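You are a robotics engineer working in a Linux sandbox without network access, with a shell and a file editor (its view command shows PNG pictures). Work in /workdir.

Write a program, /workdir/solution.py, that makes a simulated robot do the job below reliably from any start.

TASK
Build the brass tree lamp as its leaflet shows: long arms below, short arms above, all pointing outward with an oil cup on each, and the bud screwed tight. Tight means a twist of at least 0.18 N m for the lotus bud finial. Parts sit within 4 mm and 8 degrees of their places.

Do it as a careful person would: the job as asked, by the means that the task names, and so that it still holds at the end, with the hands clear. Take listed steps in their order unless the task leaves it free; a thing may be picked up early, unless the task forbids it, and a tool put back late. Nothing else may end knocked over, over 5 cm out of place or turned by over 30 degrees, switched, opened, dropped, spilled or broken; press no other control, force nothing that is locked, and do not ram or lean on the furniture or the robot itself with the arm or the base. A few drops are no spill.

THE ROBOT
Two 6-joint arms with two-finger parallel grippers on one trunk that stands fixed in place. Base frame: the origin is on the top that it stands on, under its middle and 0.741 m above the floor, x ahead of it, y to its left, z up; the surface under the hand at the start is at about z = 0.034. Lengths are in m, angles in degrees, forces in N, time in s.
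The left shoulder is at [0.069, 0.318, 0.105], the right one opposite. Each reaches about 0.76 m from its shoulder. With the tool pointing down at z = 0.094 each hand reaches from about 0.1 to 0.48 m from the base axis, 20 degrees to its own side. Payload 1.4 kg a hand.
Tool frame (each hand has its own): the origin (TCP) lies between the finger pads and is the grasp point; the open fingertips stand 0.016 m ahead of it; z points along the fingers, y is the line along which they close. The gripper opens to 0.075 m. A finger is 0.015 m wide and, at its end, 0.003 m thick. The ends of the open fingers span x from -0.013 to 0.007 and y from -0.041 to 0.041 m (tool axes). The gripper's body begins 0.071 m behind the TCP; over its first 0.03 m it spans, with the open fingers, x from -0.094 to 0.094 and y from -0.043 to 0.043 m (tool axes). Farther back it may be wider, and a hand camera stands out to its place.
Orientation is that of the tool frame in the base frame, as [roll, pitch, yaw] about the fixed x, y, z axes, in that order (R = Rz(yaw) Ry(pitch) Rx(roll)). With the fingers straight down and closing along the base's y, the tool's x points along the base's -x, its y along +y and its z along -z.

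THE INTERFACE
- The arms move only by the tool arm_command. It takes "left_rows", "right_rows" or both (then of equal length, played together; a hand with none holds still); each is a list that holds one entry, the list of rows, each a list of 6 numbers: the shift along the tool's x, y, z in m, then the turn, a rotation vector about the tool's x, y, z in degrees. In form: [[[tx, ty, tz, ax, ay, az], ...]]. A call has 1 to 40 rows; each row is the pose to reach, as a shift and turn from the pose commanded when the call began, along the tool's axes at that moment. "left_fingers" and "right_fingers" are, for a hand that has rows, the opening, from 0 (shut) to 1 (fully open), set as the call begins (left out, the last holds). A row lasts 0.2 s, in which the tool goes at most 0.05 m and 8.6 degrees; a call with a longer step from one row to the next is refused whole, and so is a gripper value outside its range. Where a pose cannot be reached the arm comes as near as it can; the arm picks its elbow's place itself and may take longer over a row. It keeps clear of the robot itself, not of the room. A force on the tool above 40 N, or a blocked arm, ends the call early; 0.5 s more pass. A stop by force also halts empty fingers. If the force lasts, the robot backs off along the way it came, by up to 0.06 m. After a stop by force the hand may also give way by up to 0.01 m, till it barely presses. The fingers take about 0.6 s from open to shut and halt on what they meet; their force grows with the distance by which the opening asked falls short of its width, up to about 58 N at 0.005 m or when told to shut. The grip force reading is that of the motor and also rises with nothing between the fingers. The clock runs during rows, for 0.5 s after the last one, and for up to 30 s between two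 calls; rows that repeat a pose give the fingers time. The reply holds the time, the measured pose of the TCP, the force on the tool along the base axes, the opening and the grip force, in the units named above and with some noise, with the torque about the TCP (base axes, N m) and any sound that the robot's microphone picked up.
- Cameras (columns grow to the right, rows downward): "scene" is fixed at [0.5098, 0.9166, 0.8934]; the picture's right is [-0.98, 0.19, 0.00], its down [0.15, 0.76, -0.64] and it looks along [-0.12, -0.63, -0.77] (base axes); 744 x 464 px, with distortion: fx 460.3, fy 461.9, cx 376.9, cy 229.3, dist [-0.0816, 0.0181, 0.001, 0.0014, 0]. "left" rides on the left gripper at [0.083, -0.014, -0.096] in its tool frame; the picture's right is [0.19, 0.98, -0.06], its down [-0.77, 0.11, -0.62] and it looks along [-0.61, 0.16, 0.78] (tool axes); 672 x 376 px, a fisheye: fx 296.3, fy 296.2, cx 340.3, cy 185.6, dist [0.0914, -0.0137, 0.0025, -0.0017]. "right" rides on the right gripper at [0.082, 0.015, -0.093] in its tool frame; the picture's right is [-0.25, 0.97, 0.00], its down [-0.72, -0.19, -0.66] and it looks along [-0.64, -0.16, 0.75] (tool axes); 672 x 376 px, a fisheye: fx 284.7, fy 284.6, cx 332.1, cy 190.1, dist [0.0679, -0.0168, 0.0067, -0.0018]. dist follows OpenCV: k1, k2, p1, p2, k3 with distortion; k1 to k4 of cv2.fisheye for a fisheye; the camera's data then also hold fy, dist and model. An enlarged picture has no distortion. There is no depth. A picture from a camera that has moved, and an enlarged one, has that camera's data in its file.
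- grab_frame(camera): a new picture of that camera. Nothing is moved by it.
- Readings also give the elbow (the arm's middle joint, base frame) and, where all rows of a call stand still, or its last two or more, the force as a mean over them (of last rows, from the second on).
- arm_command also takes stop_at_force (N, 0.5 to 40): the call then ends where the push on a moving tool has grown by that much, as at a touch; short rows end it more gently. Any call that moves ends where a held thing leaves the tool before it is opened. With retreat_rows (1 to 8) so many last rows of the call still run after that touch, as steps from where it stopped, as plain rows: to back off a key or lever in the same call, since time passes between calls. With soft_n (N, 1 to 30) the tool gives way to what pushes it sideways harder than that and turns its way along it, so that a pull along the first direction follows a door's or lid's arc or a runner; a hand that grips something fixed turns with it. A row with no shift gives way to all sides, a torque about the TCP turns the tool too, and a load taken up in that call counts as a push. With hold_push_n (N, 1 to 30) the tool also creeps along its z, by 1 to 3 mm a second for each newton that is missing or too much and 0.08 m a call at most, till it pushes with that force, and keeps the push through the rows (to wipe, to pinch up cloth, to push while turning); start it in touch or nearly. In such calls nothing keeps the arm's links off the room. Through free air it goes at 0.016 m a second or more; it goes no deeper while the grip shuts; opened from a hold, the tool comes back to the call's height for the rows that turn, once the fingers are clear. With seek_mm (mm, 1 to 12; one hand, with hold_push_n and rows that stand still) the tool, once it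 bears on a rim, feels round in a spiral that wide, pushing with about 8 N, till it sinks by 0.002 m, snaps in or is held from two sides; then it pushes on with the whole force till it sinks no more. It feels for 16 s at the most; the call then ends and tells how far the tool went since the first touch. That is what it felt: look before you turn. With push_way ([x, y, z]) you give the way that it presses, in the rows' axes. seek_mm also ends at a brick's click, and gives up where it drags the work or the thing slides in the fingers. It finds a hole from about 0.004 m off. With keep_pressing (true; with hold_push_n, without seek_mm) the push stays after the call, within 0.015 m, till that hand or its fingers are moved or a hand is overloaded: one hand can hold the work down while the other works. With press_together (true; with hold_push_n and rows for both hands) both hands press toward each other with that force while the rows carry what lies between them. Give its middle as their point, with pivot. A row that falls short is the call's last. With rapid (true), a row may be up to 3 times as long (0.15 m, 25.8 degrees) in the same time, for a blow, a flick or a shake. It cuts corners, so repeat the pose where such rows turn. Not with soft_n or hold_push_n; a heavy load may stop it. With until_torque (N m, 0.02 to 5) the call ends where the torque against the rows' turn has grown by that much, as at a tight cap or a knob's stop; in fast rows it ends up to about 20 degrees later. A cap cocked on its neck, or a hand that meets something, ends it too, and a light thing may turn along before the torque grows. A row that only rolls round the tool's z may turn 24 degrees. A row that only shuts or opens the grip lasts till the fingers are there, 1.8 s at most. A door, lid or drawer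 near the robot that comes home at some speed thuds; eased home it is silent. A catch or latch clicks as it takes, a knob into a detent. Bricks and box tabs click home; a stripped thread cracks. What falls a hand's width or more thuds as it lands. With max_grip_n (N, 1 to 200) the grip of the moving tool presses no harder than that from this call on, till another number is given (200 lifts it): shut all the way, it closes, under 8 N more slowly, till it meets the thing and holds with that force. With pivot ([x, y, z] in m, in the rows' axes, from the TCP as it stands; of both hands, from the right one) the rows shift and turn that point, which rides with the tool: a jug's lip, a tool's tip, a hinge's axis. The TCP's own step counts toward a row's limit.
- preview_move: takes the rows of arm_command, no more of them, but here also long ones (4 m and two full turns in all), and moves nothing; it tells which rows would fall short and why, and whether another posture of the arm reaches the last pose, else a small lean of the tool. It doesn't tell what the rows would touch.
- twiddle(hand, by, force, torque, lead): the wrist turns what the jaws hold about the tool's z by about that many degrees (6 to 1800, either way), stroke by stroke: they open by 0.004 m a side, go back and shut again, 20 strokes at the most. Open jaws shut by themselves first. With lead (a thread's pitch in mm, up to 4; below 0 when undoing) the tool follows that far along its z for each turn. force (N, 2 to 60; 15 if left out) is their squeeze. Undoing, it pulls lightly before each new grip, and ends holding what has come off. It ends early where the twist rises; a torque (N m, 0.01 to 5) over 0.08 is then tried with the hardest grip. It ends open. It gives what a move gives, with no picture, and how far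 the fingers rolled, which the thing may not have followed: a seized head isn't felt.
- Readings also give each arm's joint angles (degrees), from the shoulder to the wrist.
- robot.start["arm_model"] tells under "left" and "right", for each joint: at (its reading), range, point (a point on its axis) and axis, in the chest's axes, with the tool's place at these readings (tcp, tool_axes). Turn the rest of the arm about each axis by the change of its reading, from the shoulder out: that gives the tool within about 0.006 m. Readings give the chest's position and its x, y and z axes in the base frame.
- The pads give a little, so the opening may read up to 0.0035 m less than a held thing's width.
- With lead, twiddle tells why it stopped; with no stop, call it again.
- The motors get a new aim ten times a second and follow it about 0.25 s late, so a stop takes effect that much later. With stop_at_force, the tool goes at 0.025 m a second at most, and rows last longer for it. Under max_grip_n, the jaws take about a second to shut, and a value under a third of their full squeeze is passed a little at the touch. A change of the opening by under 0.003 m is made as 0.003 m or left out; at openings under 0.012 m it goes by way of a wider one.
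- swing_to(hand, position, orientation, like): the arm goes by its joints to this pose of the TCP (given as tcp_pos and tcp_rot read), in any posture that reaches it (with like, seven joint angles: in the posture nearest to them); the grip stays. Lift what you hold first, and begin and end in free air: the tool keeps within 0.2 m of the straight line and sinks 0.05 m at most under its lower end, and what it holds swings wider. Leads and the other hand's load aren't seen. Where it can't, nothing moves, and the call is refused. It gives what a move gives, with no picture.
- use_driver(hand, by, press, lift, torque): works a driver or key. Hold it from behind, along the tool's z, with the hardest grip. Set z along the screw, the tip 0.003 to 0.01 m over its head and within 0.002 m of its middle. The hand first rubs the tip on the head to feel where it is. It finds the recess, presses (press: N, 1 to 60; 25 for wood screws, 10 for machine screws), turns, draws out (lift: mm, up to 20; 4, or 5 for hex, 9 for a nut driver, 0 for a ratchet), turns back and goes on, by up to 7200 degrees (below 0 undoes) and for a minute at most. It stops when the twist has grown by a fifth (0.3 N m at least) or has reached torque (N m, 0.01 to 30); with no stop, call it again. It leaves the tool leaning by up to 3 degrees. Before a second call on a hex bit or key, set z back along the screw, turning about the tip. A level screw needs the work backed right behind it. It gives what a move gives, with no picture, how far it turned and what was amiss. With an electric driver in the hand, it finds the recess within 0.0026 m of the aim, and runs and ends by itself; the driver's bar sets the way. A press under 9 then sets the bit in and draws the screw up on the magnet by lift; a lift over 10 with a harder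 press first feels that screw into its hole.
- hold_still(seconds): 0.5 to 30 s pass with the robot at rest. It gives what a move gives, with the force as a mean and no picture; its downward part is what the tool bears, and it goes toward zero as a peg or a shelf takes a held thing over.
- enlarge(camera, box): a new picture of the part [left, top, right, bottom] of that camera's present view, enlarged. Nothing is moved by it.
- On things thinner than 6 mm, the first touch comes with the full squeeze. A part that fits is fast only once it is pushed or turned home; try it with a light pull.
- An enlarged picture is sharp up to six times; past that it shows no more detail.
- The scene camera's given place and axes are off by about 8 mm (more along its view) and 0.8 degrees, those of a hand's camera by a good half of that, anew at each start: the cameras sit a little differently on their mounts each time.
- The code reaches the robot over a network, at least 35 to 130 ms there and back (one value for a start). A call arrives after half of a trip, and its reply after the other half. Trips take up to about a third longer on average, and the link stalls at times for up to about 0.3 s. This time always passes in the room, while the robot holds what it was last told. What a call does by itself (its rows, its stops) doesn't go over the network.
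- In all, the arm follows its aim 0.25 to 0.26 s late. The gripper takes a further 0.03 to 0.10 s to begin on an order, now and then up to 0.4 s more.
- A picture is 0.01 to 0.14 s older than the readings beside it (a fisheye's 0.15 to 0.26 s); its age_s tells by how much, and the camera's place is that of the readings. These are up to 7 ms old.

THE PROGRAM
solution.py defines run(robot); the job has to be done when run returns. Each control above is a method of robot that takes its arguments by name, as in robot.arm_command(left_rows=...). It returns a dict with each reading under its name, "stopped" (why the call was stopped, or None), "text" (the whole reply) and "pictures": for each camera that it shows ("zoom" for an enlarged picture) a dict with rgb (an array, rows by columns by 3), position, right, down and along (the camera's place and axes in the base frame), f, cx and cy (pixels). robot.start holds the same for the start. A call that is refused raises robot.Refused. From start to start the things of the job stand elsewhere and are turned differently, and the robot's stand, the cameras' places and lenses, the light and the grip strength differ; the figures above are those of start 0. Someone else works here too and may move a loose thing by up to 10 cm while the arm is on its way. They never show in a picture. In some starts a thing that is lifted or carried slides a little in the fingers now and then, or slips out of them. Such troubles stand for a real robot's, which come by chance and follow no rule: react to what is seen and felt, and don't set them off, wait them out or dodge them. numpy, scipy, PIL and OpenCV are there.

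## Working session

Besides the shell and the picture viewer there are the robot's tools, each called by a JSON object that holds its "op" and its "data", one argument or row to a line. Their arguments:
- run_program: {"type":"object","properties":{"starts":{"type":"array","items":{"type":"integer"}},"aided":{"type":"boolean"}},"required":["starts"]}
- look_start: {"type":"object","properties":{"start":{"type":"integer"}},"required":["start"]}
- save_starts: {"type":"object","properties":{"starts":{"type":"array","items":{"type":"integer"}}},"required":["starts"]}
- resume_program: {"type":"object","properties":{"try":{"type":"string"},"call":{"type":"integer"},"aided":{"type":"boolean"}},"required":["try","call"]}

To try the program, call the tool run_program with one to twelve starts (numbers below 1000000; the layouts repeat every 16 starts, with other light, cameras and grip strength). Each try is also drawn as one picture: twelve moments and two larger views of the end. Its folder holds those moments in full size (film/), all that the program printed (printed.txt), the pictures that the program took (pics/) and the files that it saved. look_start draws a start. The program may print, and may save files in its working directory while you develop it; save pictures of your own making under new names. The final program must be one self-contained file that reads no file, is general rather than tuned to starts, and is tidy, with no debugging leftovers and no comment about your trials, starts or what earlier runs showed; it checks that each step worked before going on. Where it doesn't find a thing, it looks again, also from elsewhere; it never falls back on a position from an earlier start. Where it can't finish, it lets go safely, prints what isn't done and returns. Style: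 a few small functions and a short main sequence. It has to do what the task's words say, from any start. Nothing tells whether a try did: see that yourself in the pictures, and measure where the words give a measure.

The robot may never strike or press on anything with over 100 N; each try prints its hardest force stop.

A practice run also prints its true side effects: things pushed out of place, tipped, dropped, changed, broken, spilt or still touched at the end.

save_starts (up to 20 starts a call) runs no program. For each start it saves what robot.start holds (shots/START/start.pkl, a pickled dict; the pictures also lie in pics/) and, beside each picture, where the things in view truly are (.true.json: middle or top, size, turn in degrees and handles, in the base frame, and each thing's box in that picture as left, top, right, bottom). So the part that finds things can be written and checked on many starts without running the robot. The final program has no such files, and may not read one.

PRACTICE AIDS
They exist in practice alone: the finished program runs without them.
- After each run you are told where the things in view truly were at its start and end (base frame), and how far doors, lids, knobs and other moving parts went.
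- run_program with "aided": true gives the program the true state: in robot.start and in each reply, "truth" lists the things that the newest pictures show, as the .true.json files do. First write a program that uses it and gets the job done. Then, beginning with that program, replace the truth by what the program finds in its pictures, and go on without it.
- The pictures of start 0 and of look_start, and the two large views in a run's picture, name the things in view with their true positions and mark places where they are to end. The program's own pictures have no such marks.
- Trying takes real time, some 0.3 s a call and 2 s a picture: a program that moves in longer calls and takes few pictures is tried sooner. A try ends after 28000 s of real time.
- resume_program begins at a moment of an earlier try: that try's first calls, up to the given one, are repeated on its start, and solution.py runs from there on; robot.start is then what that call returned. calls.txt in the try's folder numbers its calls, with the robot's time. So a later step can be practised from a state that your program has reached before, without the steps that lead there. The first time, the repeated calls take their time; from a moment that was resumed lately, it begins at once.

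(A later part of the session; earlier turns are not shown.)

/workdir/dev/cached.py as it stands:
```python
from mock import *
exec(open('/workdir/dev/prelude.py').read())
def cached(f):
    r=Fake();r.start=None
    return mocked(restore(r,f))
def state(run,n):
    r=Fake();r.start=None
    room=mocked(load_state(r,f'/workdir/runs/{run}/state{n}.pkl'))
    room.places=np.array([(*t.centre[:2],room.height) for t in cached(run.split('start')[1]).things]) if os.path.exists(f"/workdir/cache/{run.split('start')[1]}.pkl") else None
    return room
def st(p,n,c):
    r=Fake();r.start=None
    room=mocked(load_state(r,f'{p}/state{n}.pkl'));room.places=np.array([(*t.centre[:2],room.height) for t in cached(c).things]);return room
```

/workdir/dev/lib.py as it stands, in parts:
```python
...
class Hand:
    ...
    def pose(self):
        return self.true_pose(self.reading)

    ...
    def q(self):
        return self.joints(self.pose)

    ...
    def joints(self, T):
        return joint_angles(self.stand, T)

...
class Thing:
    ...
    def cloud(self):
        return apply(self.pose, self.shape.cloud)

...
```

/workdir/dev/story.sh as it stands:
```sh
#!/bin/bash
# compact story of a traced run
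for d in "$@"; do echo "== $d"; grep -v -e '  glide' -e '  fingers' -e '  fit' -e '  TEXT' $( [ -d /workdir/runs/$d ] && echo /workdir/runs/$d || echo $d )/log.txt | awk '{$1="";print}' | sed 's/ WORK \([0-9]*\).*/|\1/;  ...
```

```bash
cd /workdir && awk '/WORK 4 /,/WORK 13 /' runs/043_start56/log.txt | cut -c1-210 | grep -v "glide travel\|glide scan" | head -170
```

```text
 493 WORK 4 t 274.8 cpu 104 MB 629
 493 look_about
 524   fit18 cup q0.82 [-1.5  0.5  0.1] [-0. -0.  0.]
 524   fit19 cup q0.79 [-3.2 -0.5 -0. ] [ 0. -0.  0.]
 524   fit20 long arm q0.68 [-0.8  0.5 -0. ] [-0.   0.   0.2]
 525   fit21 long arm q0.68 [-0.8  0.4 -0.1] [-0.   0.1  0.2]
 525   fit22 long arm q0.68 [-0.8  0.4 -0.3] [-0.1  0.1  0.1]
 526   fit23 long arm q0.69 [-0.8  0.4 -0.5] [-0.1  0.2  0.1]
 526   fit24 long arm q0.69 [-0.8  0.4 -0.6] [-0.3  0.2  0.1]
 527   fit25 long arm q0.69 [-0.8  0.4 -0.6] [-0.3  0.2  0.1]
 527   fit26 small cross q0.57 [ 0.1 -1.   0. ] [-0.   0.  -0.2]
 528   fit27 small cross q0.58 [ 0.  -1.2  0.1] [ 0.   0.  -0.2]
 528   fit28 small cross q0.59 [ 0.1 -1.4  0.4] [ 0.2 -0.  -0.4]
 528   fit29 small cross q0.59 [ 0.4 -1.5  0.7] [ 0.7 -0.2 -0.3]
 529   fit30 small cross q0.61 [ 0.8 -1.6  0.8] [ 1.5 -0.2 -0.1]
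 529   fit31 small cross q0.61 [ 0.8 -1.7  0.7] [ 1.5 -0.1 -0.1]
 530   fit32 bud q0.67 [ 0.8 -1.1 -0.1] [ 0.  -0.  -0.1]
 530   fit33 bud q0.67 [ 0.8 -1.1 -0.4] [ 0.2 -0.  -0.1]
 530   fit34 bud q0.67 [ 0.8 -1.  -0.7] [ 0.4 -0.  -0.1]
 531   fit35 bud q0.68 [ 0.7 -1.  -1.1] [ 0.6 -0.  -0.1]
 531   fit36 bud q0.70 [ 0.4 -0.9 -2.1] [ 1.1 -0.  -0.1]
 537 shelve long arm
 551 drag long arm left
 561     fingers left 0.0 -> 0.0 39.3 F [-0.5 -0.4  0.6]
 565   fit37 long arm q0.87 [-0.7 -1.4 -0.8] [ 0.4  0.3 -0.5]
 567     glide settle [0.3 0.8 1.7] [ 0.  -0.2  0. ] z23.2 F [-0.5 -0.3  0.3] T [ 0.    0.01 -0.02]
 568     glide settle [-0.1  0.3 -4.8] [0.1 0.6 0. ] z16.7 F [ 1.2 -0.2  0. ] T [-0.01  0.04  0.01]
 570     glide settle [ 1.2 -1.1  1.9] [-0.  -0.2  0. ] z23.4 F [-1.8  1.   0.4] T [ 0.   -0.03  0.01]
 571     glide settle [-1.9 -0.6 -0.2] [-0.1 -0.1 -0.1] z21.3 F [-1.1 -0.3 -0.6] T [0.01 0.   0.  ]
 588     glide drag [ -3.6  -4.7 -10.9] [-1.2  2.5 -0.7] z53.3 F [ 0.5 -0.1 -1. ] T [ 0.   -0.02 -0.01]
 588 WORK 5 t 352.6 cpu 127 MB 629
 588 look_about
 617   fit38 large block q0.93 [-18.7 -21.7  -0.4] [ 0.2  0.2 -3.7]
 617   fit39 long arm q0.32 [-3.  -3.4  0. ] [0.  0.  1.7]
 617   fit40 long arm q0.72 [-1.6 -0.7  0. ] [ 0.   0.  12.1]
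 620 shelve long arm
 631 drag long arm left
 636     fingers left 0.0 -> 0.0 38.7 F [ 0.7  0.2 -0.9]
 640   fit41 long arm q0.88 [-0.6 -0.7 -1.6] [0.4 0.5 0.3]
 642     glide settle [2.  0.8 2.3] [-0.1 -0.3 -0.1] z28.7 F [-2.7  1.   0.5] T [ 0.   -0.04  0.01]
 644     glide settle [-1.3  0.  -3.3] [0.  0.3 0.1] z23.1 F [ 2.3 -0.3  0.2] T [-0.02  0.01  0.01]
 645     glide settle [-0.9 -0.3  1. ] [ 0.2 -0.   0. ] z27.5 F [-2.7  0.   0.9] T [ 0.03 -0.03  0.01]
 647     glide settle [-1.7 -0.1 -3.4] [ 0.   0.4 -0.1] z23.0 F [ 2.9 -0.1 -0.3] T [ 0.02  0.02 -0.01]
 668     glide drag [ -6.6  -0.6 -17.2] [-0.5  4.2 -0.3] z49.0 F [-0.8 -1.   0.5] T [0.02 0.   0.02]
 668 WORK 6 t 422.4 cpu 140 MB 629
 668 look_about
 697   fit42 cup q0.85 [-0.2  0.7  0. ] [0.  0.  0.1]
 697   fit43 cup q0.77 [-1.6  1.7  0.1] [0. 0. 0.]
 700 shelve long arm
 709 SETBACK no hand reaches the long arm
 709 WORK 7 t 450.3 cpu 150 MB 629
 709 shelve long arm
 754 drag foot left
 769     fingers left 0.0 -> 0.0 39.1 F [ 1.1 -1.2  1. ]
 771   fit44 foot q0.82 [0.1 1.5 0.1] [-0.1 -0.  -0.1]
 774     glide settle [ 0.1 -0.   0.2] [ 0.2  0.1 -0.1] z30.7 F [-0.3  2.2  1.2] T [ 0.01  0.   -0.03]
 786     glide drag [-16.9  -7.3 -10.2] [-2.9  5.9 -2.1] z86.0 F [1.4 0.1 1. ] T [ 0.01 -0.02  0.02]
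 786 WORK 8 t 500.4 cpu 185 MB 669
 786 review_lamp
 786 look_about
 818   fit45 cup q0.77 [-0.7 -0.7  0.1] [-0.  -0.  -0.1]
 819   fit46 cup q0.84 [0.6 1.3 0. ] [-0.  -0.  -0.1]
 820   fit47 foot q0.77 [-13.5  25.4  -0. ] [-0. -0. -0.]
 821   fit48 foot q0.81 [-0.1 -0.1  0. ] [ 0.  -0.  -6.1]
 821 shelve long arm
 827 drag long arm left
 832     fingers left 0.0 -> 0.0 39.8 F [ 0.9 -0.2 -0.4]
 836   fit49 long arm q0.86 [-0.7  4.2 -1.7] [0.3 0.6 0.3]
 838     glide settle [ 1.9 -0.1 -1.9] [ 0.1  0.2 -0.1] z24.1 F [-0.8 -0.4  0.7] T [ 0.02 -0.04  0.02]
 839     glide settle [-0.4 -0.2  2.7] [-0.1 -0.3  0. ] z28.8 F [ 3.1  0.  -0.8] T [ 0.   -0.04  0.  ]
 841     glide settle [-3.7  0.3 -2.1] [-0.   0.4  0. ] z23.9 F [ 1.9  0.2 -0.6] T [-0.01  0.04 -0.02]
 842     glide settle [-0.4  0.3  3.1] [-0.  -0.4 -0.1] z29.1 F [-1.2  0.5 -0.3] T [-0.03 -0.01  0.03]
 857     glide drag [ -8.6   0.8 -24.8] [ 1.6  5.8 -0. ] z34.2 F [-0.2  0.6 -0.5] T [ 0.03 -0.03 -0.02]
 857 WORK 9 t 570.4 cpu 195 MB 669
 857 look_about
 887   fit50 large block q0.02 [-9.7 -8.5 -0. ] [ 0. -0. -3.]
 887   fit51 large block q0.03 [-46.7  24.8   0.1] [-0.1  0.   4.6]
 888   fit52 large block q0.03 [-83.2  45.    0.4] [ 0.  -0.  -4.4]
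 888   fit53 large block q0.02 [-138.8   69.9    0.2] [ -0.   -0.  -12.9]
 889   fit54 large block q0.93 [-110.1   55.4   -1.2] [-1.1 -0.2 37.8]
 889   fit55 long arm q0.75 [ 0.4  1.2 -0.1] [ 0.  -0.   0.3]
 901 shelve large cross
 905 pick long arm left
 914     fingers left 20.0 -> 19.9 0.0 F [ 0.9 -1.   1.5]
 917   fit56 long arm q0.10 [-0.5 -3.5 -0.1] [-0.  -0.   1.7]
 918   fit57 long arm q0.10 [ -1.2 -11.5  -0.3] [ 0.1 -0.1  1.8]
 918   fit58 long arm q0.11 [ -1.1 -11.4  -0.4] [ 0.2 -0.1  1.4]
 918   fit59 long arm q0.22 [-26.8  10.4   1.6] [ 0.4  1.  -5.4]
 918   fit60 long arm q0.41 [-28.2  18.7   5.5] [ -2.1   2.5 -27.8]
 918   fit61 long arm q0.42 [-27.2  18.4   3.2] [  3.7   2.2 -23.9]
 918 SETBACK the long arm is not where it should be
 918 WORK 10 t 618.9 cpu 215 MB 669
 918 look_about
 949   fit62 large block q0.85 [0.2 0.2 0. ] [0.2 0.3 0.1]
 949   fit63 spacer q0.84 [-1.6  0.1  0. ] [-0.  0.  0.]
 950   fit64 cup q0.77 [-0.4  0.1  0. ] [ 0.   0.  -0.1]
 950   fit65 small cross q0.71 [-0.1  0.4 -0.1] [0.  0.  0.6]
 951   fit66 bud q0.70 [-4.3 -2.  -0.2] [ 0.  -0.  -0.5]
 951   fit67 long arm q0.71 [-1.  -0.8 -0.1] [-0.  -0.   0.3]
 962 shelve large cross
 966 pick long arm left
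 975     fingers left 21.0 -> 19.9 0.1 F [ 0.5 -0.4 -0.6]
 977   fit68 long arm q0.88 [ 2.3 -0.3  0.1] [-0.9  0.2  0.1]
 979     glide settle [-0.  -0.5 -0.1] [0.  0.1 0.2] z32.7 F [0.2 0.  0.1] T [-0.01  0.    0.  ]
 981     glide pick [ 0.7  0.6 -0.2] [ 0.2 -0.1 -0.1] z9.4 F [0.5 0.3 3. ] T [0.05 0.   0.02]
 982   fit69 long arm q0.90 [ 0.8 -0.4  0.6] [-0.1  0.3 -0.2]
 983     fingers left 0.0 -> 7.3 51.7 F [1.  0.5 2.9]
 988     glide pick [-0.1  0.3  0.5] [ 0.2  0.1 -0.2] z79.8 F [-0.6 -0.4 -1.5] T [0.03 0.02 0.  ]
 989   fit70 long arm q0.72 [-0.5 -0.6 -0.6] [-0.3 -0.1  1. ]
 989 put_down left
1000     glide settle [-0.5 -0.2 -0.5] [ 0.3 -0.  -0.1] z31.4 F [-0.3  0.1 -0.6] T [0.03 0.   0.06]
1003     glide reach [-0.1  1.2  0.1] [ 0.3  0.  -0.1] z8.9 F [-0.4 -0.3  1.1] T [ 0.1  -0.07  0.01]
1004     fingers left 19.3 -> 19.2 0.0 F [-0.3  0.8  2.7]
1006     glide let_go [ 0.7 -0.6  0.4] [-0.1  0.1 -0. ] z82.6 F [-0.5 -0.2  0.6] T [0.04 0.   0.  ]
1007   fit71 long arm q0.90 [ 0.  -0.7  0.2] [0.7 2.  0.1]
1007 WORK 11 t 697.4 cpu 237 MB 669
1009 shelve large cross
1013 pick long arm left
1017     fingers left 22.0 -> 22.4 0.1 F [ 0.1 -0.3  0.3]
1024   fit72 long arm q0.87 [-1.1  2.6 -0.6] [0.2 0.2 0.2]
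1026     glide settle [-0.6 -0.8 -0.5] [-0.1 -0.  -0.2] z33.8 F [-0.5  0.   0.5] T [-0.01  0.03 -0.02]
1028     glide settle [ 0.8  0.7 -0.2] [0.  0.2 0.3] z34.1 F [0.7 0.  0.7] T [ 0.01 -0.02 -0.01]
1029     glide settle [-0.1  0.2 -0.3] [-0.1  0.1 -0.1] z34.1 F [ 0.6 -0.2  0.2] T [ 0.   -0.01  0.01]
1031     glide pick [0.4 0.1 0.4] [0.  0.  0.1] z9.9 F [-0.2 -0.3  0. ] T [-0.02 -0.01 -0.03]
1032   fit73 long arm q0.84 [ 0.8 -1.1  0.5] [ 0.3  0.1 -0.4]
1033     fingers left 0.0 -> 18.9 51.4 F [-1.   0.1  0. ]
1034     fingers left 22.0 -> 21.7 0.1 F [ 1.2 -0.7 -0.2]
1034 SETBACK the fingers missed the long arm
1034     fingers left 22.0 -> 21.7 0.0 F [-0.1  0.   0.3]
1037     glide let_go [ 0.  -0.2  1. ] [-0.1 -0.  -0.1] z85.7 F [0.2 0.2 0.7] T [ 0.    0.   -0.02]
1037 WORK 12 t 732.0 cpu 244 MB 669
1038 shelve large cross
1042 pick long arm left
1045     fingers left 21.0 -> 21.7 0.0 F [ 0.5 -0.8  0.4]
1048   fit74 long arm q0.88 [ 0.1 -0.2 -0.4] [ 0.3  0.  -0.3]
1050     glide settle [-0.1 -0.2 -0.5] [-0.1  0.1  0.1] z33.6 F [-0.8  0.8  0.6] T [-0.02  0.    0.01]
1052     glide pick [-0.3  0.3 -0.2] [ 0.1 -0.   0.1] z9.1 F [-1.8  0.   0.5] T [0.01 0.   0.  ]
1053   fit75 long arm q0.83 [-0.5  1.6  0.4] [0.  0.  0.1]
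1054     fingers left 0.0 -> 7.3 51.8 F [ 0.6  0.1 -0.3]
1057     glide pick [-0.1 -0.2 -0.3] [ 0.1 -0.  -0.1] z78.7 F [ 0.1 -0.7 -1.1] T [-0.01  0.02  0.  ]
1058   fit76 long arm q0.84 [-3.5  0.7  0.3] [ 0.  -1.9  4.2]
1058 put_down left
1069     glide settle [-0.3 -0.2 -1.3] [-0.1  0.3 -0.1] z33.4 F [ 0.7  0.3 -0.4] T [-0.02  0.01  0.01]
1072     glide settle [-0.1  0.7  0.4] [ 0.1 -0.3  0.3] z35.0 F [ 0.6 -0.6 -1.2] T [ 0.03  0.01 -0.01]
1074     glide reach [0.8 0.2 0.9] [ 0.1 -0.4  0.2] z10.7 F [-1.1  0.4  0.1] T [0.03 0.03 0.06]
1075     fingers left 19.3 -> 19.2 0.0 F [ 0.2 -1.1 -0.1]
1077     glide let_go [-0.5 -0.3  0.5] [ 0.1 -0.2 -0. ] z86.2 F [0.1 0.1 0. ] T [ 0.04 -0.03 -0.01]
1078   fit77 long arm q0.84 [-0.1  0.1 -1.2] [2.5 1.3 0.9]
1078 WORK 13 t 771.0 cpu 252 MB 669
```

```bash
cd /workdir && cat src/60_room.py && cat src/20_arm.py
```

```text
# ---------------------------------------------------------------- the room, and ways through it

SHELF_TOP, LEAFLET_FOOT, LEAFLET_LEAN, WALL = 0.038, 0.025, np.radians(30), 0.225
OVER_ALL, OVER_PARTS = 0.21, 0.07
PARKED = np.array([0, -42, 0, 62, 0, 0])


class Room:
    """What is known of the table, the shelf with the leaflet behind it, the things and the hands."""

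    def __init__(self, robot):
        self.robot = robot
        self.hands = left, right = Hand(robot, "left"), Hand(robot, "right")
        left.mate, right.mate = right, left
        self.height, self.cruise, self.size = 0.0, OVER_ALL, 1.0
        self.ahead, self.edge = X, np.inf
        self.things, self.places, self.shapes = [], [], {}
        self.twist, self.failures = 0.0, 0

    @property
    def lamp(self):
        return [thing for thing in self.things if thing.seat or thing.kind == "foot"]

    @property
    def blocks(self):
        return [thing for thing in self.things if "block" in thing.kind]

    @property
    def held(self):
        return [hand.load for hand in self.hands if hand.load]

    @property
    def loose(self):
        return [t for t in self.things if t.kind in PARTS and not t.seat and t not in self.held]

    def shelf_gap(self, points):
        """Distance to the shelf, to the leaflet's plane and to the wall."""
        past, up = points @ self.ahead - self.edge, points[..., 2] - self.height - SHELF_TOP
        leaflet = up * np.sin(LEAFLET_LEAN) - (past - LEAFLET_FOOT) * np.cos(LEAFLET_LEAN)
        return np.minimum(np.maximum(-past, np.minimum(up, leaflet)), WALL - past)


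def nearest_hand(room, point):
    return min(room.hands, key=lambda hand: norm(hand.stand[:3, 3] - point))


def ball_gap(spheres, others):
    """The least distance from each set of spheres to any of the others."""
    flat = spheres.reshape(-1, 4)
    gaps = [(cdist(some[:, :3], others[:, :3]) - others[:, 3]).min(1) - some[:, 3]
            for some in np.array_split(flat, len(flat) // 1000 + 1)]
    return np.concatenate(gaps).reshape(spheres.shape[:-1]).min(-1)


class Space:
    """The room as one arm meets it: above a floor and without some things; the other arm counts
    where it is, unless this one is alone, and in the postures `mate_at`. An arm that is dragging
    something sinks and sways behind its fingertips."""

    def __init__(self, room, hand, floor=0, without=(), alone=False, mate_at=(), dragging=False):
        self.room, self.hand, self.floor = room, hand, room.height + floor
        self.sway = dragging * np.array([0, 0, -0.08, 0.04])
        self.caution = room.failures % 5 * 5 * MM
        robot = np.vstack([np.vstack([hand.mate.base, POLE]) + [0, 0, 0, 0.01 + self.caution], [0, 0, -1, 0],
                           *map(hand.mate.bulk, mate_at if alone else [hand.mate.q, *mate_at])])
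        self.bulk, self.fingers = robot[robot[:, 3] > 0.015], robot[robot[:, 3] <= 0.015]
        cloud = np.vstack([-Z] + [t.cloud for t in room.things if t not in (*without, *room.held)])
        self.things = cKDTree(cloud, 32, balanced_tree=False)

    def clearance(self, spheres):
        """The least distance from each set of spheres to the things and the shelf, up to 30 mm."""
        centres, radii = spheres[..., :3], spheres[..., 3]
        gaps = self.room.shelf_gap(centres)
        for some, bound in ((radii < 0.015, 0.045), (radii >= 0.015, 0.08)):
            far = self.things.query(centres[some], distance_upper_bound=bound)[0]
            gaps[some] = np.minimum(gaps[some], far)
        return (gaps - radii).min(-1).clip(None, 0.03)

    def gaps(self, q, opening=None, load=None):
        """For each set of joint angles, how far the arm is from the things, the floor, the rest of
        the robot, itself and its limits."""
        hand = self.hand
        if opening is None:
            opening, load = hand.opening, hand.carried()
        gaps, slack = np.full((*q.shape[:-1], 7), -1.0), hand.slack(q)
        if (able := slack > -8).any():
            body = hand.body(q[able], opening, load)
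            front = body[:, :-sum(map(len, LIMBS.values()))]
            beside = moved(inv(link_frames(hand.stand, q[able])[1]), front)
            lowest = (front[..., 2] - front[..., 3] * np.where(front[..., 3] < 0.015, 1.3, 1)).min(1)
            lever = norm((body - body[:, :1])[..., :2], axis=2, keepdims=True).clip(0, 0.24)
            gaps[able] = np.c_[self.clearance(body + lever * self.sway), lowest - self.floor,
                               ball_gap(body, self.bulk), ball_gap(body, self.fingers),
                               ball_gap(front, hand.base) - self.caution, ball_gap(beside, LIMBS[1]) - 0.01,
                               0.015 + slack[able] * MM]
        return gaps

    def gap(self, q, opening=None):
        return self.gaps(q, opening).min(-1)

    def route(self, goal, margin):
        """Joint angles to pass on the way to the goal: the shortest free way in a random net, if any."""
        ends = np.array([self.hand.q, goal])
        tight = self.gaps(ends) - MM

        def free(q):
            needed = (tight + margin / 21 * cdist(q, ends)[..., None]).min(1).clip(None, margin)
            return (self.gaps(q) > needed).all(1)

        def line(a, b):
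            return np.linspace(a, b, int(np.abs(a - b).max() / 1.5) + 3)[1:-1]

        if free(line(*ends)).all():
            return [goal]
        raised = [ends * [1, k, k, k, k, 1] + (1 - k) * PARKED for k in (0.7, 0.35, 0)]
        nodes = np.vstack([ends, *raised])
        nodes = np.vstack([*raised] + [RNG.normal(q, s, (25, 6)) for q in nodes for s in (8, 25)])
        nodes = np.vstack([ends, nodes[free(nodes)]])
        lengths, checked = cdist(*[nodes * [1, 1, 1, 0.7, 0.5, 0.3]] * 2) + 20, set()
        for _ in range(1500):
            before, path = dijkstra(lengths, indices=1, return_predecessors=True)[1], [0]
            while before[path[-1]] >= 0:
                path.append(before[path[-1]])
            if len(path) == 1:
                break
            for i, j in set(zip(path, path[1:])) - checked:
                q = line(nodes[i], nodes[j])
                if not (free(q[::7]).all() and free(q).all()):
                    lengths[i, j] = lengths[j, i] = 0
                    break
                checked.add((i, j))
            else:
                return nodes[path[1:]]
        return []


def travel(room, hand, goal, making_way=False):
    """Move an arm freely to the joint angles. If need be the other makes way, and a narrow way will do."""
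    if np.abs(goal - hand.q).max() < 1.5:
        return None
    for margin in (15, 15, 8, 4, 4):
        if len(route := Space(room, hand, room.cruise).route(goal, margin * MM)):
            return hand.follow(route)
        if not making_way:
            travel(room, hand.mate, PARKED, making_way=True)
    raise Setback(f"the {hand.name} arm finds no free way")


def arrange(room, hand, goal, mate_goal):
    """Move both arms. The first comes back if it had to make way for its mate."""
    for arm, q in ((hand, goal), (hand.mate, mate_goal), (hand, goal)):
        travel(room, arm, q)
# ---------------------------------------------------------------- the arms

LINKS = [((0, 0, 0.105), Z), ((0.02, 0, 0), Y), ((0, 0, 0.264), Y),
         ((0.245, 0, 0.06), Y), ((0.074, 0, 0), Z), ((0, 0, 0), X)]
FLANGE = shift([0.1663, 0, -0.044]) @ turn(Y, 90)
LIMITS = np.array([[-145, -88, -71, -88, -88, -118], [145, 118, 85, 88, 88, 118]])
MASSES = [(1, 1.47, (0, 0, 0.132)), (2, 0.98, (0.12, 0, 0.054)), (3, 0.47, (0.06, 0, 0.055)),
          (4, 0.4, (0.035, 0, 0)), (6, 0.7, (-0.04, 0, -0.1))]
WIDEST, FINGERTIP = 0.075, 0.016
FRICTION = np.array([0.2, 0.55, -0.7, 0.55, 0.55, 0.55])

# How an arm may differ from its readings: a rigid move, joint zeros, flex per N m, camera bracket.
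ERROR_MEAN = np.r_[np.zeros(12), 0, 0.05, 0.055, 0.33, 0.57, 0, np.zeros(6)]
ERROR_SPREAD = np.r_[[15 * MM] * 3, 1.5, 1.5, 0.7, 0.7, 1, 1, 3, 3, 3, 1e-3, 0.02, 0.02, 0.05, 0.1, 1e-3,
                     4 * MM, 4 * MM, 8 * MM, [0.45] * 3]


def link_frames(stand, q):
    """The frames of the six links and of the tool."""
    frames = [stand]
    for i, (offset, axis) in enumerate(LINKS):
        frames.append(frames[-1] @ shift(offset) @ turn(axis, q[..., i]))
    return frames[1:] + [frames[-1] @ FLANGE]


def joint_angles(stand, T):
    """Inverse kinematics. A pose beyond reach gives an elbow angle outside LIMITS."""
    T = inv(stand) @ T @ inv(FLANGE)
    heading = np.degrees(np.arctan2(T[..., 1, 3], T[..., 0, 3]))
    T = turn(Z, -heading) @ T
    pitch = np.arctan2(-T[..., 2, 0], T[..., 0, 0])
    out = T[..., 0, 3] - 0.02 - 0.074 * np.cos(pitch)
    up = T[..., 2, 3] - 0.105 + 0.074 * np.sin(pitch)
    upper, fore = 0.264, np.hypot(0.245, 0.06)
    bend = np.arccos(np.clip((out**2 + up**2 - upper**2 - fore**2) / (2 * upper * fore), -1, 1))
    shoulder = np.arctan2(out, up) - np.arctan2(fore * np.sin(bend), upper + fore * np.cos(bend))
    elbow = bend - np.arctan2(0.245, 0.06)
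    W = turn(Y, -np.degrees(pitch)) @ T
    rest = [shoulder, elbow, pitch - shoulder - elbow,
            np.arctan2(W[..., 1, 0], W[..., 0, 0]), np.arctan2(W[..., 2, 1], W[..., 2, 2])]
    return np.stack([heading, *np.degrees(rest)], -1)


def gravity_torques(frames):
    torques = np.zeros(frames[0].shape[:-2] + (6,))
    for link, mass, centre in MASSES:
        for i, (_, axis) in enumerate(LINKS[:link + 1]):
            lever = (frames[link] @ [*centre, 1] - frames[i][..., 3])[..., :3]
            moment = np.cross(lever, -9.81 * mass * Z)
            torques[..., i] += (moment * (frames[i][..., :3, :3] @ axis)).sum(-1)
    return torques


def balls(start, end, radius, spacing=1.2):
    """A row of balls (x, y, z, radius), given in mm."""
    count = int(np.ceil(norm(np.subtract(end, start)) / (spacing * radius))) + 1
    return np.c_[np.linspace(start, end, count), np.full(count, radius)] * MM


def moved(T, spheres):
    centres = apply(T, spheres[..., :3])
    return np.concatenate([centres, np.broadcast_to(spheres[..., 3:], centres.shape[:-1] + (1,))], -1)


def finger_balls():
    rows, z = [], 14.3
    while z > -72:
        radius = np.interp(z, [-66, -12, 14.3], [14, 3.6, 1.7])
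        heel = np.interp(z, [-66, -43, 16], [-94, -55, -5])
        rows.append(balls((5.5 - radius, radius, z), (heel + radius, radius, z), radius, 1.6))
        z -= 1.7 * radius
    return np.vstack(rows)


FINGER = finger_balls()
PALM = np.vstack([balls((-78, y, -88), (-8, y, -88), 20) for y in (-28, 0, 28)]
                 + [balls((-44, 0, -120), (-44, 0, -175), 36)])
ELBOW = MM * np.array([(x, y, z, 42) for x, z in ((0, 0), (30, 45), (70, 60)) for y in (-30, 30)])
LIMBS = {1: balls((0, 0, 70), (0, 0, 264), 47), 2: np.vstack([ELBOW, balls((105, 0, 58), (245, 0, 60), 43)]),
         3: balls((74, 0, 62), (74, 0, 62), 42)}
POLE = np.vstack([balls((0, 0, 10), (0, 0, 60), 66), balls((0, 0, 50), (-200, 0, 600), 58)])


class Hand:
    """One arm with its gripper and camera. Poses and joint angles are the true ones, as far as
    the errors of its readings are known."""

    def __init__(self, robot, name):
        self.robot, self.name, self.reply = robot, name, robot.start
        self.stand = shift([0.06, 0.3 if name == "left" else -0.3, 0])
        self.lens = robot.start["pictures"][name]
        self.bracket = inv(self.reading) @ camera_pose(self.lens)
        self.set_errors(ERROR_MEAN)
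        self.forget_aim()
        self.opening = self.read("opening")
        self.mate = self.load = self.grip = None
        back = (self.bracket @ [0, 0, -0.014, 1])[:3] / MM
        self.palm = np.vstack([PALM, balls(back, back, 21), balls(back, (-15, 0, -135), 11)])
        self.gaze = balls(back, (0, 0, 0), 12)
        self.base = moved(self.stand, np.vstack(
            [balls((0, 0, 30), (0, 0, 105), 66)]
            + [balls((x, -95, -6), (x, 95, -6), 18) for x in (-26, 0, 26)]))

    def set_errors(self, errors):
        self.errors = errors
        self.mount = self.bracket @ screw(errors[18:])

    def read(self, name):
        return np.array(self.reply[f"{self.name}_{name}"])

    @property
    def reading(self):
        T = shift(self.read("tcp_pos"))
        T[:3, :3] = Rotation.from_euler("xyz", self.read("tcp_rot"), degrees=True).as_matrix()
        return T

    @property
    def pose(self):
        return self.true_pose(self.reading)

    @property
    def q(self):
        return self.joints(self.pose)

    def tool(self, q):
        return link_frames(self.stand, np.asarray(q, float))[-1]

    def joints(self, T):
        return joint_angles(self.stand, T)

    def bend(self, q):
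        """How far the joints truly are from these readings. The rigid part fades at full stretch."""
        frames = link_frames(np.eye(4), q)
        axes = np.stack([T[..., :3, :3] @ axis for T, (_, axis) in zip(frames, LINKS)], -1)
        origins = np.stack([T[..., :3, 3] for T in frames[:6]], -1)
        moves = np.concatenate([np.radians(np.cross(origins, axes, axis=-2)), axes], -2)
        rigid = inv(moves + 1e-9 * np.eye(6)) @ self.errors[:6]
        rigid /= np.abs(rigid / 8.6).max(-1, keepdims=True).clip(1)
        return rigid + self.errors[6:12] + self.errors[12:18] * gravity_torques(frames)

    def unbent(self, q, rounds=5):
        read = q
        for _ in range(rounds):
            read = (q - self.bend(read)).clip(LIMITS[0] - 4)
        return read

    def true_pose(self, reading):
        q = self.joints(reading)
        return self.tool(q + self.bend(q))

    def slack(self, q):
        """Degrees left to the nearest joint limit, or to the wrist standing over the shoulder."""
        a, b, c = np.moveaxis(np.radians(np.cumsum(q[..., 1:4], -1)), -1, 0)
        wrist = 0.02 + 0.264 * np.sin(a) + 0.245 * np.cos(b) + 0.06 * np.sin(b) + 0.074 * np.cos(c)
        left = np.minimum(np.minimum(q - LIMITS[0], LIMITS[1] - q).min(-1), (wrist - 0.05) * 200)
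        read = self.unbent(q[left > 0], 1)
        left[left > 0] = np.minimum(left[left > 0], np.minimum(read - LIMITS[0], LIMITS[1] - read).min(-1))
        return left

    def gripper(self, opening):
        """The balls that cover fingers, palm and camera, in the tool frame."""
        finger = FINGER + [0, opening / 2, 0, 0]
        return np.vstack([finger, finger * [1, -1, 1, 1], self.palm])

    def carried(self):
        """The balls that cover what it holds, in the tool frame."""
        return self.load and moved(inv(self.grip), self.load.shape.balls)

    def body(self, q, opening, load=None):
        """The balls that cover the gripper, a load and the arm."""
        frames = link_frames(self.stand, q)
        front = self.gripper(opening) if load is None else np.vstack([self.gripper(opening), load])
        return np.concatenate([moved(frames[-1], front)]
                              + [moved(frames[i], limb) for i, limb in LIMBS.items()], -2)

    def bulk(self, q=None):
        """What the other arm has to keep out of: only fingers and load may be approached closely."""
        body = self.body(self.q if q is None else q, self.opening, self.carried())
        body[..., 3] += 0.02 * (body[..., 3] > 0.015)
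        return body.reshape(-1, 4)

    def play(self, poses, **options):
        """Run through the poses, one a row."""
        aims = self.tool(self.unbent(self.joints(np.array(poses))) + self.trim)
        aims, self.goal = through([self.aim, *aims], 0.049, 8.5), poses[-1]
        for i in range(0, len(aims), 20):
            self.command(aims[i:i + 20], **options)

    def command(self, aims, **options):
        rows = unscrew(inv(self.aim) @ aims)
        self.reply = self.robot.arm_command(**{f"{self.name}_rows": [rows.tolist()]}, **options)
        self.mate.reply, self.aim = self.reply, aims[-1]
        if stopped := self.reply["stopped"] or "out of reach" in self.reply["text"]:
            self.forget_aim()
        if thing := self.load:
            thing.pose = self.pose @ inv(self.grip)
            if self.read("opening") < 0.4 * self.opening or "left the tool" in self.reply["text"]:
                self.load, thing.lost = None, True
                raise Setback(f"the {thing.kind} slipped from the fingers")
        if stopped and "torque grew" not in self.reply["text"]:
            raise Setback(f"the {self.name} arm was stopped: {self.reply['stopped'] or 'out of reach'}")

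    def forget_aim(self):
        self.goal, self.aim, self.trim, self.aim_known = self.pose, self.reading, np.zeros(6), False

    def anchor(self):
        """Rows count from the last aim, which a stop leaves unknown: set it anew, in free air."""
        if not self.aim_known:
            self.forget_aim()
            with suppress(self.robot.Refused):
                self.reply = self.robot.swing_to(
                    hand=self.name, position=self.read("tcp_pos").tolist(),
                    orientation=self.read("tcp_rot").tolist(), like=self.read("joint angles").tolist())
                self.aim_known = True

    def sweep(self, goal):
        """Turn all joints evenly to the goal, in rows as long as they may be, and ease in."""
        q = np.linspace(self.joints(self.goal), goal, 200)
        steps = unscrew(inv(self.tool(q[:-1])) @ self.tool(q[1:]))
        effort = np.maximum(norm(steps[:, :3], axis=1) / 0.046, norm(steps[:, 3:], axis=1) / 8)
        total = np.r_[0, np.cumsum(np.maximum(effort, np.abs(q[1] - q[0]).max() / 14))]
        marks = np.linspace(0, total[-1], int(total[-1]) + 2)[1:]
        marks = np.r_[marks[:-1], total[-1] - marks[0] * np.array([0.3, 0, 0])]
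        self.play(self.tool(np.stack([np.interp(marks, total, a) for a in q.T], -1)))

    def follow(self, route):
        self.anchor()
        self.trim = np.zeros(6)
        for goal in route:
            self.sweep(goal)

    def glide(self, *goals, tremble=True):
        """Go straight from goal to goal, and shake off the joints' friction with a fading tremble."""
        poses = through([self.goal, *goals], 0.01, 5)
        swings = np.linspace(1, 0, 8) * (-1)**np.arange(8) if tremble else [0]
        self.play([*poses, *self.tool(self.joints(poses[-1]) + np.outer(swings, FRICTION))])

    def settle(self, goal):
        """Glide to a goal in free air, and make up for the sag under the load."""
        for gain in (0.9, 0.6, 0.4, 0.3):
            self.glide(goal)
            if not 0.8 * MM < norm((self.pose - goal)[:3, 3]) < 0.015:
                break
            self.trim = self.trim + gain * (self.joints(goal) - self.q)

    def press(self, poses, force):
        """Run through the poses while bearing down, and go on bearing down."""
        self.play(poses, hold_push_n=force, push_way=(-self.aim[2, :3]).tolist(), keep_pressing=True)

    def relax(self):
        """Stop pushing."""
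        self.play([self.pose])

    def set_fingers(self, opening, **options):
        self.command(np.array([self.aim]), **{f"{self.name}_fingers": min(opening / WIDEST, 1)},
                     **options)
        self.opening = float(self.read("opening"))

    def enlarge(self, box):
        return self.robot.enlarge(camera=self.name, box=[int(v) for v in box])["pictures"]["zoom"]

    def look(self, points):
        """A picture enlarged round the points."""
        height, width = self.lens["rgb"].shape[:2]
        rays = unit(apply(inv(self.pose @ self.mount), points))
        angle = np.arccos(rays[:, 2:])
        pixels = (unit(rays[:, :2]) * angle * (1 + self.lens["dist"][0] * angle**2)
                  * self.lens["f"] + [self.lens["cx"], self.lens["cy"]])
        half = np.clip(np.ptp(pixels, axis=0).max() / 2 + 18, 45, 150)
        centre = np.clip((pixels.min(0) + pixels.max(0)) / 2, half, [width - half, height - half])
        return View(self, self.enlarge([*centre - half, *centre + half]))

    def look_round(self):
        """All that the camera sees beyond the fingers, pieced together from enlarged pictures."""
        wide = dict(rgb=np.zeros((600, 1400, 3), np.uint8), f=480, cx=700, cy=460)
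        for left in (50, 382, 216):
            tile = self.enlarge([left, 0, left + 240, 240])
            k = wide["f"] / tile["f"]
            M = np.array([[k, 0, wide["cx"] - k * tile["cx"]], [0, k, wide["cy"] - k * tile["cy"]]])
            cv2.warpAffine(tile["rgb"], M, (1400, 600), wide["rgb"], borderMode=cv2.BORDER_TRANSPARENT)
        return View(self, {**tile, **wide})
```

```bash
cd /workdir && grep -n "" runs/043_start56/calls.txt | awk -F'[ :]' '1' | sed -n '1,3p' | cut -c1-300; grep -n "hold_push" runs/043_start56/calls.txt | cut -c1-260; cat dev/t_dr6.py; cat dev/replay.py
```

```text
1:1 0.1 s enlarge
2:2 1.0 s swing_to
3:3 2.5 s arm_command
from cached import *
room=st('/tmp/dry_start6',3,6)
t=max(room.loose,key=lambda t:t.centre[0]);h=room.hands[0];print(t.kind,t.centre,room.lamp[0].centre,[(p.kind,p.centre[:2]) for p in room.loose if p.centre[1]>.2])
for k in range(4):
    t0=time.time();s=best_stroke(room,t);print('%.3f'%s[0],s[0] and (s[3][-1],h.joints(s[2])),'%.0fs'%(time.time()-t0))
sp=Space(room,h,-2*MM,alone=True);past=Space(room,h,-2*MM,[t],alone=True,dragging=True)
S=pokes(sp,t.cloud+6*MM*Z);print(len(S),np.isfinite(effort(sp,way_up(h,S,.05),0)).sum(),np.isfinite(effort(past,S[:,None],0)).sum(),np.isfinite(effort(past,shift(-5*MM*Z)@S[:,None],0)).sum())
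for o in room.things:
    if o is not t and norm(o.centre-t.centre)<.45:
        print(o.kind,o.centre,np.isfinite(effort(Space(room,h,-2*MM,[t,o],alone=True,dragging=True),shift(-5*MM*Z)@S[:,None],0)).sum())
from cached import *
import json
from PIL import Image
def pic(run,n):
    p=json.load(open(f'/workdir/runs/{run}/pics/{n:03d}_zoom.json'));p['rgb']=np.array(Image.open(f'/workdir/runs/{run}/pics/{n:03d}_zoom.png').convert('RGB'));return p
def setq(room,h,q):
    T=h.tool(h.unbent(np.array(q,float)));s=room.robot.state
    s[h.name+'_tcp_pos']=T[:3,3];s[h.name+'_tcp_rot']=Rotation.from_matrix(T[:3,:3]).as_euler('xyz',degrees=True)
    for g in room.hands: g.reply=s
    h.forget_aim()
def rounds(room,run,n,hands):
    views=[]
    for h in room.hands: setq(room,h,PARKED)
    for k,h in enumerate(hands):
        it=iter(sorted(int(f.split('_')[0]) for f in os.listdir(f'/workdir/runs/{run}/pics') if f.endswith('zoom.json'))[n+3*k:]);h.enlarge=lambda box:pic(run,next(it));views.append(h.look_round())
    return views
def crops(views,p,things=(),r=.06,size=300,cls=False):
    ims=[]
    for v in views:
        c=v.project(p[None])[0];k=size/2/(r*v.f/norm(v.eye-p));M=np.array([[k,0,size/2-k*c[0]],[0,k,size/2-k*c[1]]])
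        im=cv2.warpAffine(np.uint8([[0,0,0],[90,0,90],[160,120,0],[255,255,0]])[v.colours] if cls else v.rgb,M,(size,size))
        for t in things:
            for x,y in v.project(apply(t.pose,t.outline(v,[])[0]))@M[:,:2].T+M[:,2]: cv2.circle(im,(int(x),int(y)),1,(0,255,255),-1)
        ims.append(im)
    return np.hstack(ims)
def show(*rows): cv2.imwrite('/workdir/view/m.png',np.vstack(rows)[...,::-1])
```

```bash
cd /workdir && for r in 043_start86 043_start62 043_start73 043_start51; do dev/story.sh $r; done; ls runs | grep -E "start(8|24|40|56)$"
```

```text
== 043_start86
|1,first_look,shelve foot,drag foot L |2,review_lamp,look_about,shelve foot,drag foot L |3,review_lamp,look_about,shelve LA,drag LA L |4,look_about,shelve LA,drag LA L |5,look_about,!!LA is not where it should be,shelve LA,drag LA L |6,look_about,pick LX R,insR |7,pick LA L,insL |8,pick LA L,ho,insR |9,pick LA L,ho,ho,insL |10,pick LA L,ho,ho,insL |11,pick cup L,insL |12,pick cup R,insR |13,pick cup L,insL |14,pick cup R,insR |15,pick spacer L,insL |16,pick SX L,insL |17,pick SA L,ho,insR |18,pick SA R,ho,insL |19,pick SA R,ho,insL |20,shelve SA,pick cup L,!!L arm was stopped: out of reach,!!L arm was stopped: out of reach |21,shelve SA,pick cup L,put_down L |22,pick SA L,insL |23,pick cup L,insL |24,pick cup R,insR |25,pick cup L,ho,insR |26,pick cup L,ho,insR |27,pick bud R,ho,insL |28,screw_down |29,review_lamp,look_about,
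== 043_start62
|1,first_look,shelve SA,pick SA L,put_down L |2,pick LX L,ho,ho,insL,!!foot is not where it should be |3,review_lamp,look_about,insL |4,pick LA L,insL |5,pick LA L,ho,ho,insL,!!LA is not where it should be |6,insL,!!LA is not where it should be |7,insL |8,pick LA L,ho,insR |9,pick LA L,ho,ho,insL |10,pick cup R,insR |11,pick cup R,insR |12,pick cup L,insL |13,pick cup L,insL |14,shelve spacer,drag spacer R |15,look_about,shelve spacer,drag spacer R |16,look_about,shelve spacer,drag spacer L |17,look_about,shelve spacer,drag spacer R |18,look_about,shelve spacer,drag spacer L |19,look_about,pick spacer L,ho,insR,!!spacer is not on its seat |20,insR |21,shelve SX,drag SX L |22,look_about,pick SX L,insL |23,pick SA R,ho,insL |24,pick SA R,ho,insL |25,pick SA L,ho,insR |26,pick SA R,ho,ho,insR |27,pick cup L,insL |28,pick cup R,insR |29,pick cup L,insL |30,pick cup L,ho,ho,insL |31,pick bud R,ho,insL |32,screw_down |33,review_lamp,look_about,
== 043_start73
|1,first_look,shelve LA,drag LA L |2,look_about,shelve LA,drag LA L |3,look_about,pick LX L,insL |4,pick LA L,insL |5,pick LA L,insL |6,pick LA L,ho,insR |7,pick LA L,ho,ho,insL |8,pick cup R,insR |9,pick cup L,insL |10,pick cup L,insL |11,pick cup L,insL |12,pick spacer L,insL |13,pick SX L,!!SX slipped from the fingers |14,look_about,pick SX L,insL |15,pick SA L,insL |16,pick SA L,ho,insR |17,pick SA R,insR |18,pick SA L,ho,ho,insL |19,pick cup L,!!L arm was stopped: out of reach |20,pick cup R,insR |21,pick cup R,!!cup has moved |22,pick cup L,insL |23,pick cup L,!!cup slipped from the fingers |24,look_about,pick cup L,insL |25,pick cup L,!!cup has moved |26,shelve cup,drag cup L |27,look_about,pick cup L,ho,ho,insL |28,pick bud L,insL |29,screw_down |30,review_lamp,look_about,inspect cup,!!cup is not where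 it should be,!!cup is not where it should be,!!cup is not where it should be,inspect cup,inspect cup,inspect SA,inspect cup,look_about,look_about,shelve cup,drag cup L |31,look_about,pick cup L,insL |32,
== 043_start51
|1,first_look,shelve foot,drag foot L |2,review_lamp,look_about,shelve SA,pick SA L,put_down L |3,shelve LA,drag LA L |4,look_about,shelve cup,pick cup L,!!cup is not where it should be |5,look_about,shelve cup,pick cup L,!!cup has moved |6,shelve cup,pick cup L,put_down L |7,pick LX L,insL |8,pick LA L,insL |9,pick LA L,ho,insR |10,pick LA L,ho,ho,!!R arm was stopped: out of reach |11,ho,insL |12,pick LA L,ho,ho,insL |13,pick cup R,insR |14,pick cup L,insL |15,pick cup L,insL |16,pick cup L,insL |17,pick spacer L,insL |18,pick SX L,insL |19,pick SA L,insL,!!SA is not on its seat |20,insL |21,pick SA R,ho,insL |22,pick SA R,ho,insL |23,pick SA R,ho,insL |24,pick cup L,insL |25,pick cup L,insL |26,pick cup L,insL |27,pick cup R,ho,ho,insR |28,pick bud R,insR |29,screw_down |30,review_lamp,look_about,
015_start24
034_start24
037_start24
039_start40
043_start56
```

```bash
cd /workdir && for r in 034_start24 037_start24 039_start40; do dev/story.sh $r | cut -c1-900; done; cat dev/fits.py; cat dev/prelude.py; tail -5 runs/043_start56/printed.txt
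```

```text
== 034_start24
 pick LA L,put_down L,!!LA is not where it should be,
== 037_start24
 pick spacer L,put_down L,
== 039_start40
|1,first_look,shelve LA,drag LA L |2,look_about,shelve bud,pick bud L,put_down L |3,shelve LA,drag LA L |4,look_about,shelve LA,pick LA L,!!LA is not where it should be |5,look_about,shelve LA,drag LA L |6,look_about,pick LX L,insL |7,pick LA L,insL |8,pick LA L,ho,insR |9,pick LA L,ho,ho,!!R arm finds no free way,insL |10,pick LA L,ho,ho,insL |11,pick cup R,insR |12,pick cup L,!!cup slipped from the fingers |13,look_about,pick cup L,insL |14,pick cup L,!!cup is not where it should be |15,look_about,pick cup L,insL |16,pick cup R,insR |17,pick spacer L,insL |18,shelve SX,drag SX R |19,look_about,pick SX L,insL |20,pick SA L,ho,ho,insL |21,pick SA R,ho,insL |22,pick SA L,ho,insR |23,pick SA R,ho,ho,ho,insL |24,pick cup L,insL |25,pick cup R,insR |26,pick cup L,insL |27,pick cup L,!!cup has moved |28,pick cup L,ho,insR |29,pick bud L,ho,!!bud slipped from the fingers |30,look_about,pick bu
"""python3 fits.py RUN n1 n2 ... [-full]: overlays of traced fits"""
from off import *
BASE=make_shapes()
def thing(p): return Thing(p[0],BASE[p[0]].sized(p[2]),p[1])
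def loadfit(run,n):
    pre,post,others,vs=pickle.load(open(glob.glob(f'/workdir/runs/{run}/fit{n}.pkl')[0],'rb'))
    views=[]
    for d in vs:
        v=View.__new__(View);h=Hand.__new__(Hand);h.mount,h.palm,h.grey,h.table_hue=d['hand'];h.name=d['name']
        v.__dict__.update(d,hand=h,rgb=cv2.imdecode(d['rgb'],1));views.append(v)
    return {thing(p):s for p,s in pre},post,[thing(p) for p in others],views
if __name__=='__main__':
    full='-full' in sys.argv;ims=[]
    for a in sys.argv[1:]:
        if a[0]=='-': continue
        if '_' in a: run=a;continue
        sp,post,others,views=loadfit(run,a)
        if '-refit' in sys.argv:
            pre=[t.pose for t in sp];fit(sp,views,others)
            print(a,*[f'{t.kind} q{t.quality:.2f} {(t.pose-p)[:3,3]*1e3} {unscrew(t.pose@inv(p))[3:]}' for t,p in zip(sp,pre)],*[unscrew(inv(v.pose)@v.fitted)*[1e3,1e3,1e3,1,1,1] for v in views[1:]])
        else:
            for t,(T,q) in zip(sp,post): t.pose=T
        for v in views:
            im=overlay(v,[] if '-bare' in sys.argv else list(sp),others,crop=not full,size=480);cv2.putText(im,f'{a} {v.hand.name}',(4,16),0,.6,(255,255,255),2);ims.append(im)
    show(ims,min(len(ims),4),480)
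import time,pickle,os,sys
np.set_printoptions(precision=2,suppress=True,linewidth=200)
def restore(robot,f=None):
    c=pickle.load(open(f"/workdir/cache/{f or os.getcwd().split('start')[-1]}.pkl",'rb'))
    if robot.start is None: robot.start=c['start']
    room=Room(robot);room.height,room.ahead,room.edge,room.size=c['height'],c['ahead'],c['edge'],c['size'];room.cruise=OVER_PARTS
    room.shapes={k:s.sized(room.size) for k,s in make_shapes().items()}
    room.things=[Thing(k,room.shapes[k],T) for k,T in c['things']]
    for h,(e,g,t) in zip(room.hands,c['hands']): h.set_errors(e);h.grey,h.table_hue=g,t
    return room
def rise(room):
    for hand in room.hands:
        hand.anchor();hand.sweep(hand.q + [0, -12, -10, 0, 0, 0]);hand.sweep([hand.q[0], *PARKED[1:]])
    for hand in room.hands: travel(room,hand,PARKED)
def save_state(room,name):
    ix={t:i for i,t in enumerate(room.things)}
    pickle.dump(([(t.kind,t.pose,t.seat and (ix[t.seat[0]],t.seat[1]),t.lost) for t in room.things],[(ix.get(h.load),h.grip,h.opening,h.bracket,h.lens,h.errors,h.grey,h.table_hue) for h in room.hands],(room.height,room.ahead,room.edge,room.size),{k:v for k,v in room.hands[0].reply.items() if k!='pictures'}),open(name,'wb'))
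def load_state(robot,path):
    ts,hs,r,reply=pickle.load(open(path,'rb'))
    robot.start=dict(robot.start or reply,pictures={'left':hs[0][4],'right':hs[1][4]})
    room=Room(robot);room.height,room.ahead,room.edge,room.size=r;room.cruise=OVER_PARTS
    room.shapes={k:s.sized(room.size) for k,s in make_shapes().items()}
    room.things=[Thing(t[0],room.shapes[t[0]],t[1]) for t in ts]
    for t,(_,_,s,l) in zip(room.things,ts): t.seat=s and (room.things[s[0]],s[1]);t.lost=l
    for h,(l,h.grip,h.opening,h.bracket,_,e,h.grey,h.table_hue) in zip(room.hands,hs):
        h.set_errors(e);h.load=None if l is None else room.things[l];h.forget_aim()
        back=(h.bracket@[0,0,-.014,1])[:3]/MM;h.palm=np.vstack([PALM,balls(back,back,21),balls(back,(-15,0,-135),11)])
    return room
Setback: no hand reaches the large cross
Setback: no hand reaches the large cross
Setback: no hand reaches the large cross
Setback: dev limit
Not done: 1 x large cross not fitted, 1 x spacer not fitted, 1 x small cross not fitted, 1 x bud not fitted, 4 x long arm not fitted, 4 x short arm not fitted, 8 x cup not fitted, the bud's twist is 0.00 N m.
```

```bash
cd /workdir/dev && OMP_NUM_THREADS=1 timeout 300 python3 - <<E
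from cached import *
np.set_printoptions(precision=3,suppress=True)
P='/workdir/runs/043_start56'
for n,f in [(4,37),(5,41),(8,49)]:
    room=st(P,n,24);nx=st(P,n+1,24);h=room.hands[0]
    pre,post,oth,vs=pickle.load(open(f'{P}/fit{f}.pkl','rb'))
    T=vs[0]['pose']@inv(h.mount)
    far=[t for t in nx.loose if t.lost][0]
    print(n,'tool',T[:3,3],'z',T[:3,2],'x',T[:3,0],'q',h.joints(T).round(0))
    print('  part',post[0][0][:3,3],'moved',(far.pose-post[0][0])[:3,3])
    b=[b for b in nx.blocks if 'large' in b.kind][0];print('  block',b.centre,b.cloud.min(0),b.cloud.max(0),b.pose[:2,0])
    print('  end q',nx.hands[0].q.round(0),nx.hands[0].pose[:3,3],nx.hands[0].pose[:3,2])
print(room.height,room.edge,room.ahead)
E
```

```text
4 tool [0.765 0.331 0.072] z [ 0.724 -0.343 -0.598] x [ 0.415  0.91  -0.019] q [  5.  66. -53.  29. -24. 108.]
  part [ 0.855  0.369 -0.004] moved [-0.062 -0.078  0.   ]
  block [0.626 0.335 0.004] [ 0.523  0.224 -0.008] [0.73  0.443 0.017] [0.58  0.814]
  end q [ -4.  44.  -8.   1. -17. 101.] [0.695 0.245 0.053] [ 0.734 -0.353 -0.58 ]
5 tool [0.77  0.312 0.079] z [ 0.823  0.273 -0.498] x [ 0.173 -0.956 -0.237] q [  1.  61. -42.  12.  15. -83.]
  part [ 0.855  0.375 -0.005] moved [-0.099  0.137  0.   ]
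  block [0.608 0.313 0.004] [ 0.502  0.203 -0.009] [0.713 0.421 0.017] [0.632 0.775]
  end q [ 17.  42.   2. -15.   2. -75.] [0.665 0.447 0.049] [ 0.828  0.287 -0.481]
8 tool [0.785 0.304 0.076] z [ 0.833  0.245 -0.495] x [ 0.232 -0.969 -0.09 ] q [  1.  66. -49.  14.  14. -92.]
  part [ 0.865  0.378 -0.005] moved [-0.114 -0.055  0.   ]
  block [0.608 0.313 0.004] [ 0.502  0.203 -0.009] [0.713 0.421 0.017] [0.632 0.775]
  end q [ -6.  40.  11. -20.  19. -96.] [0.663 0.255 0.034] [ 0.84   0.248 -0.483]
-0.009367409842891703 0.4350000000000002 [ 0.755 -0.656  0.   ]
```

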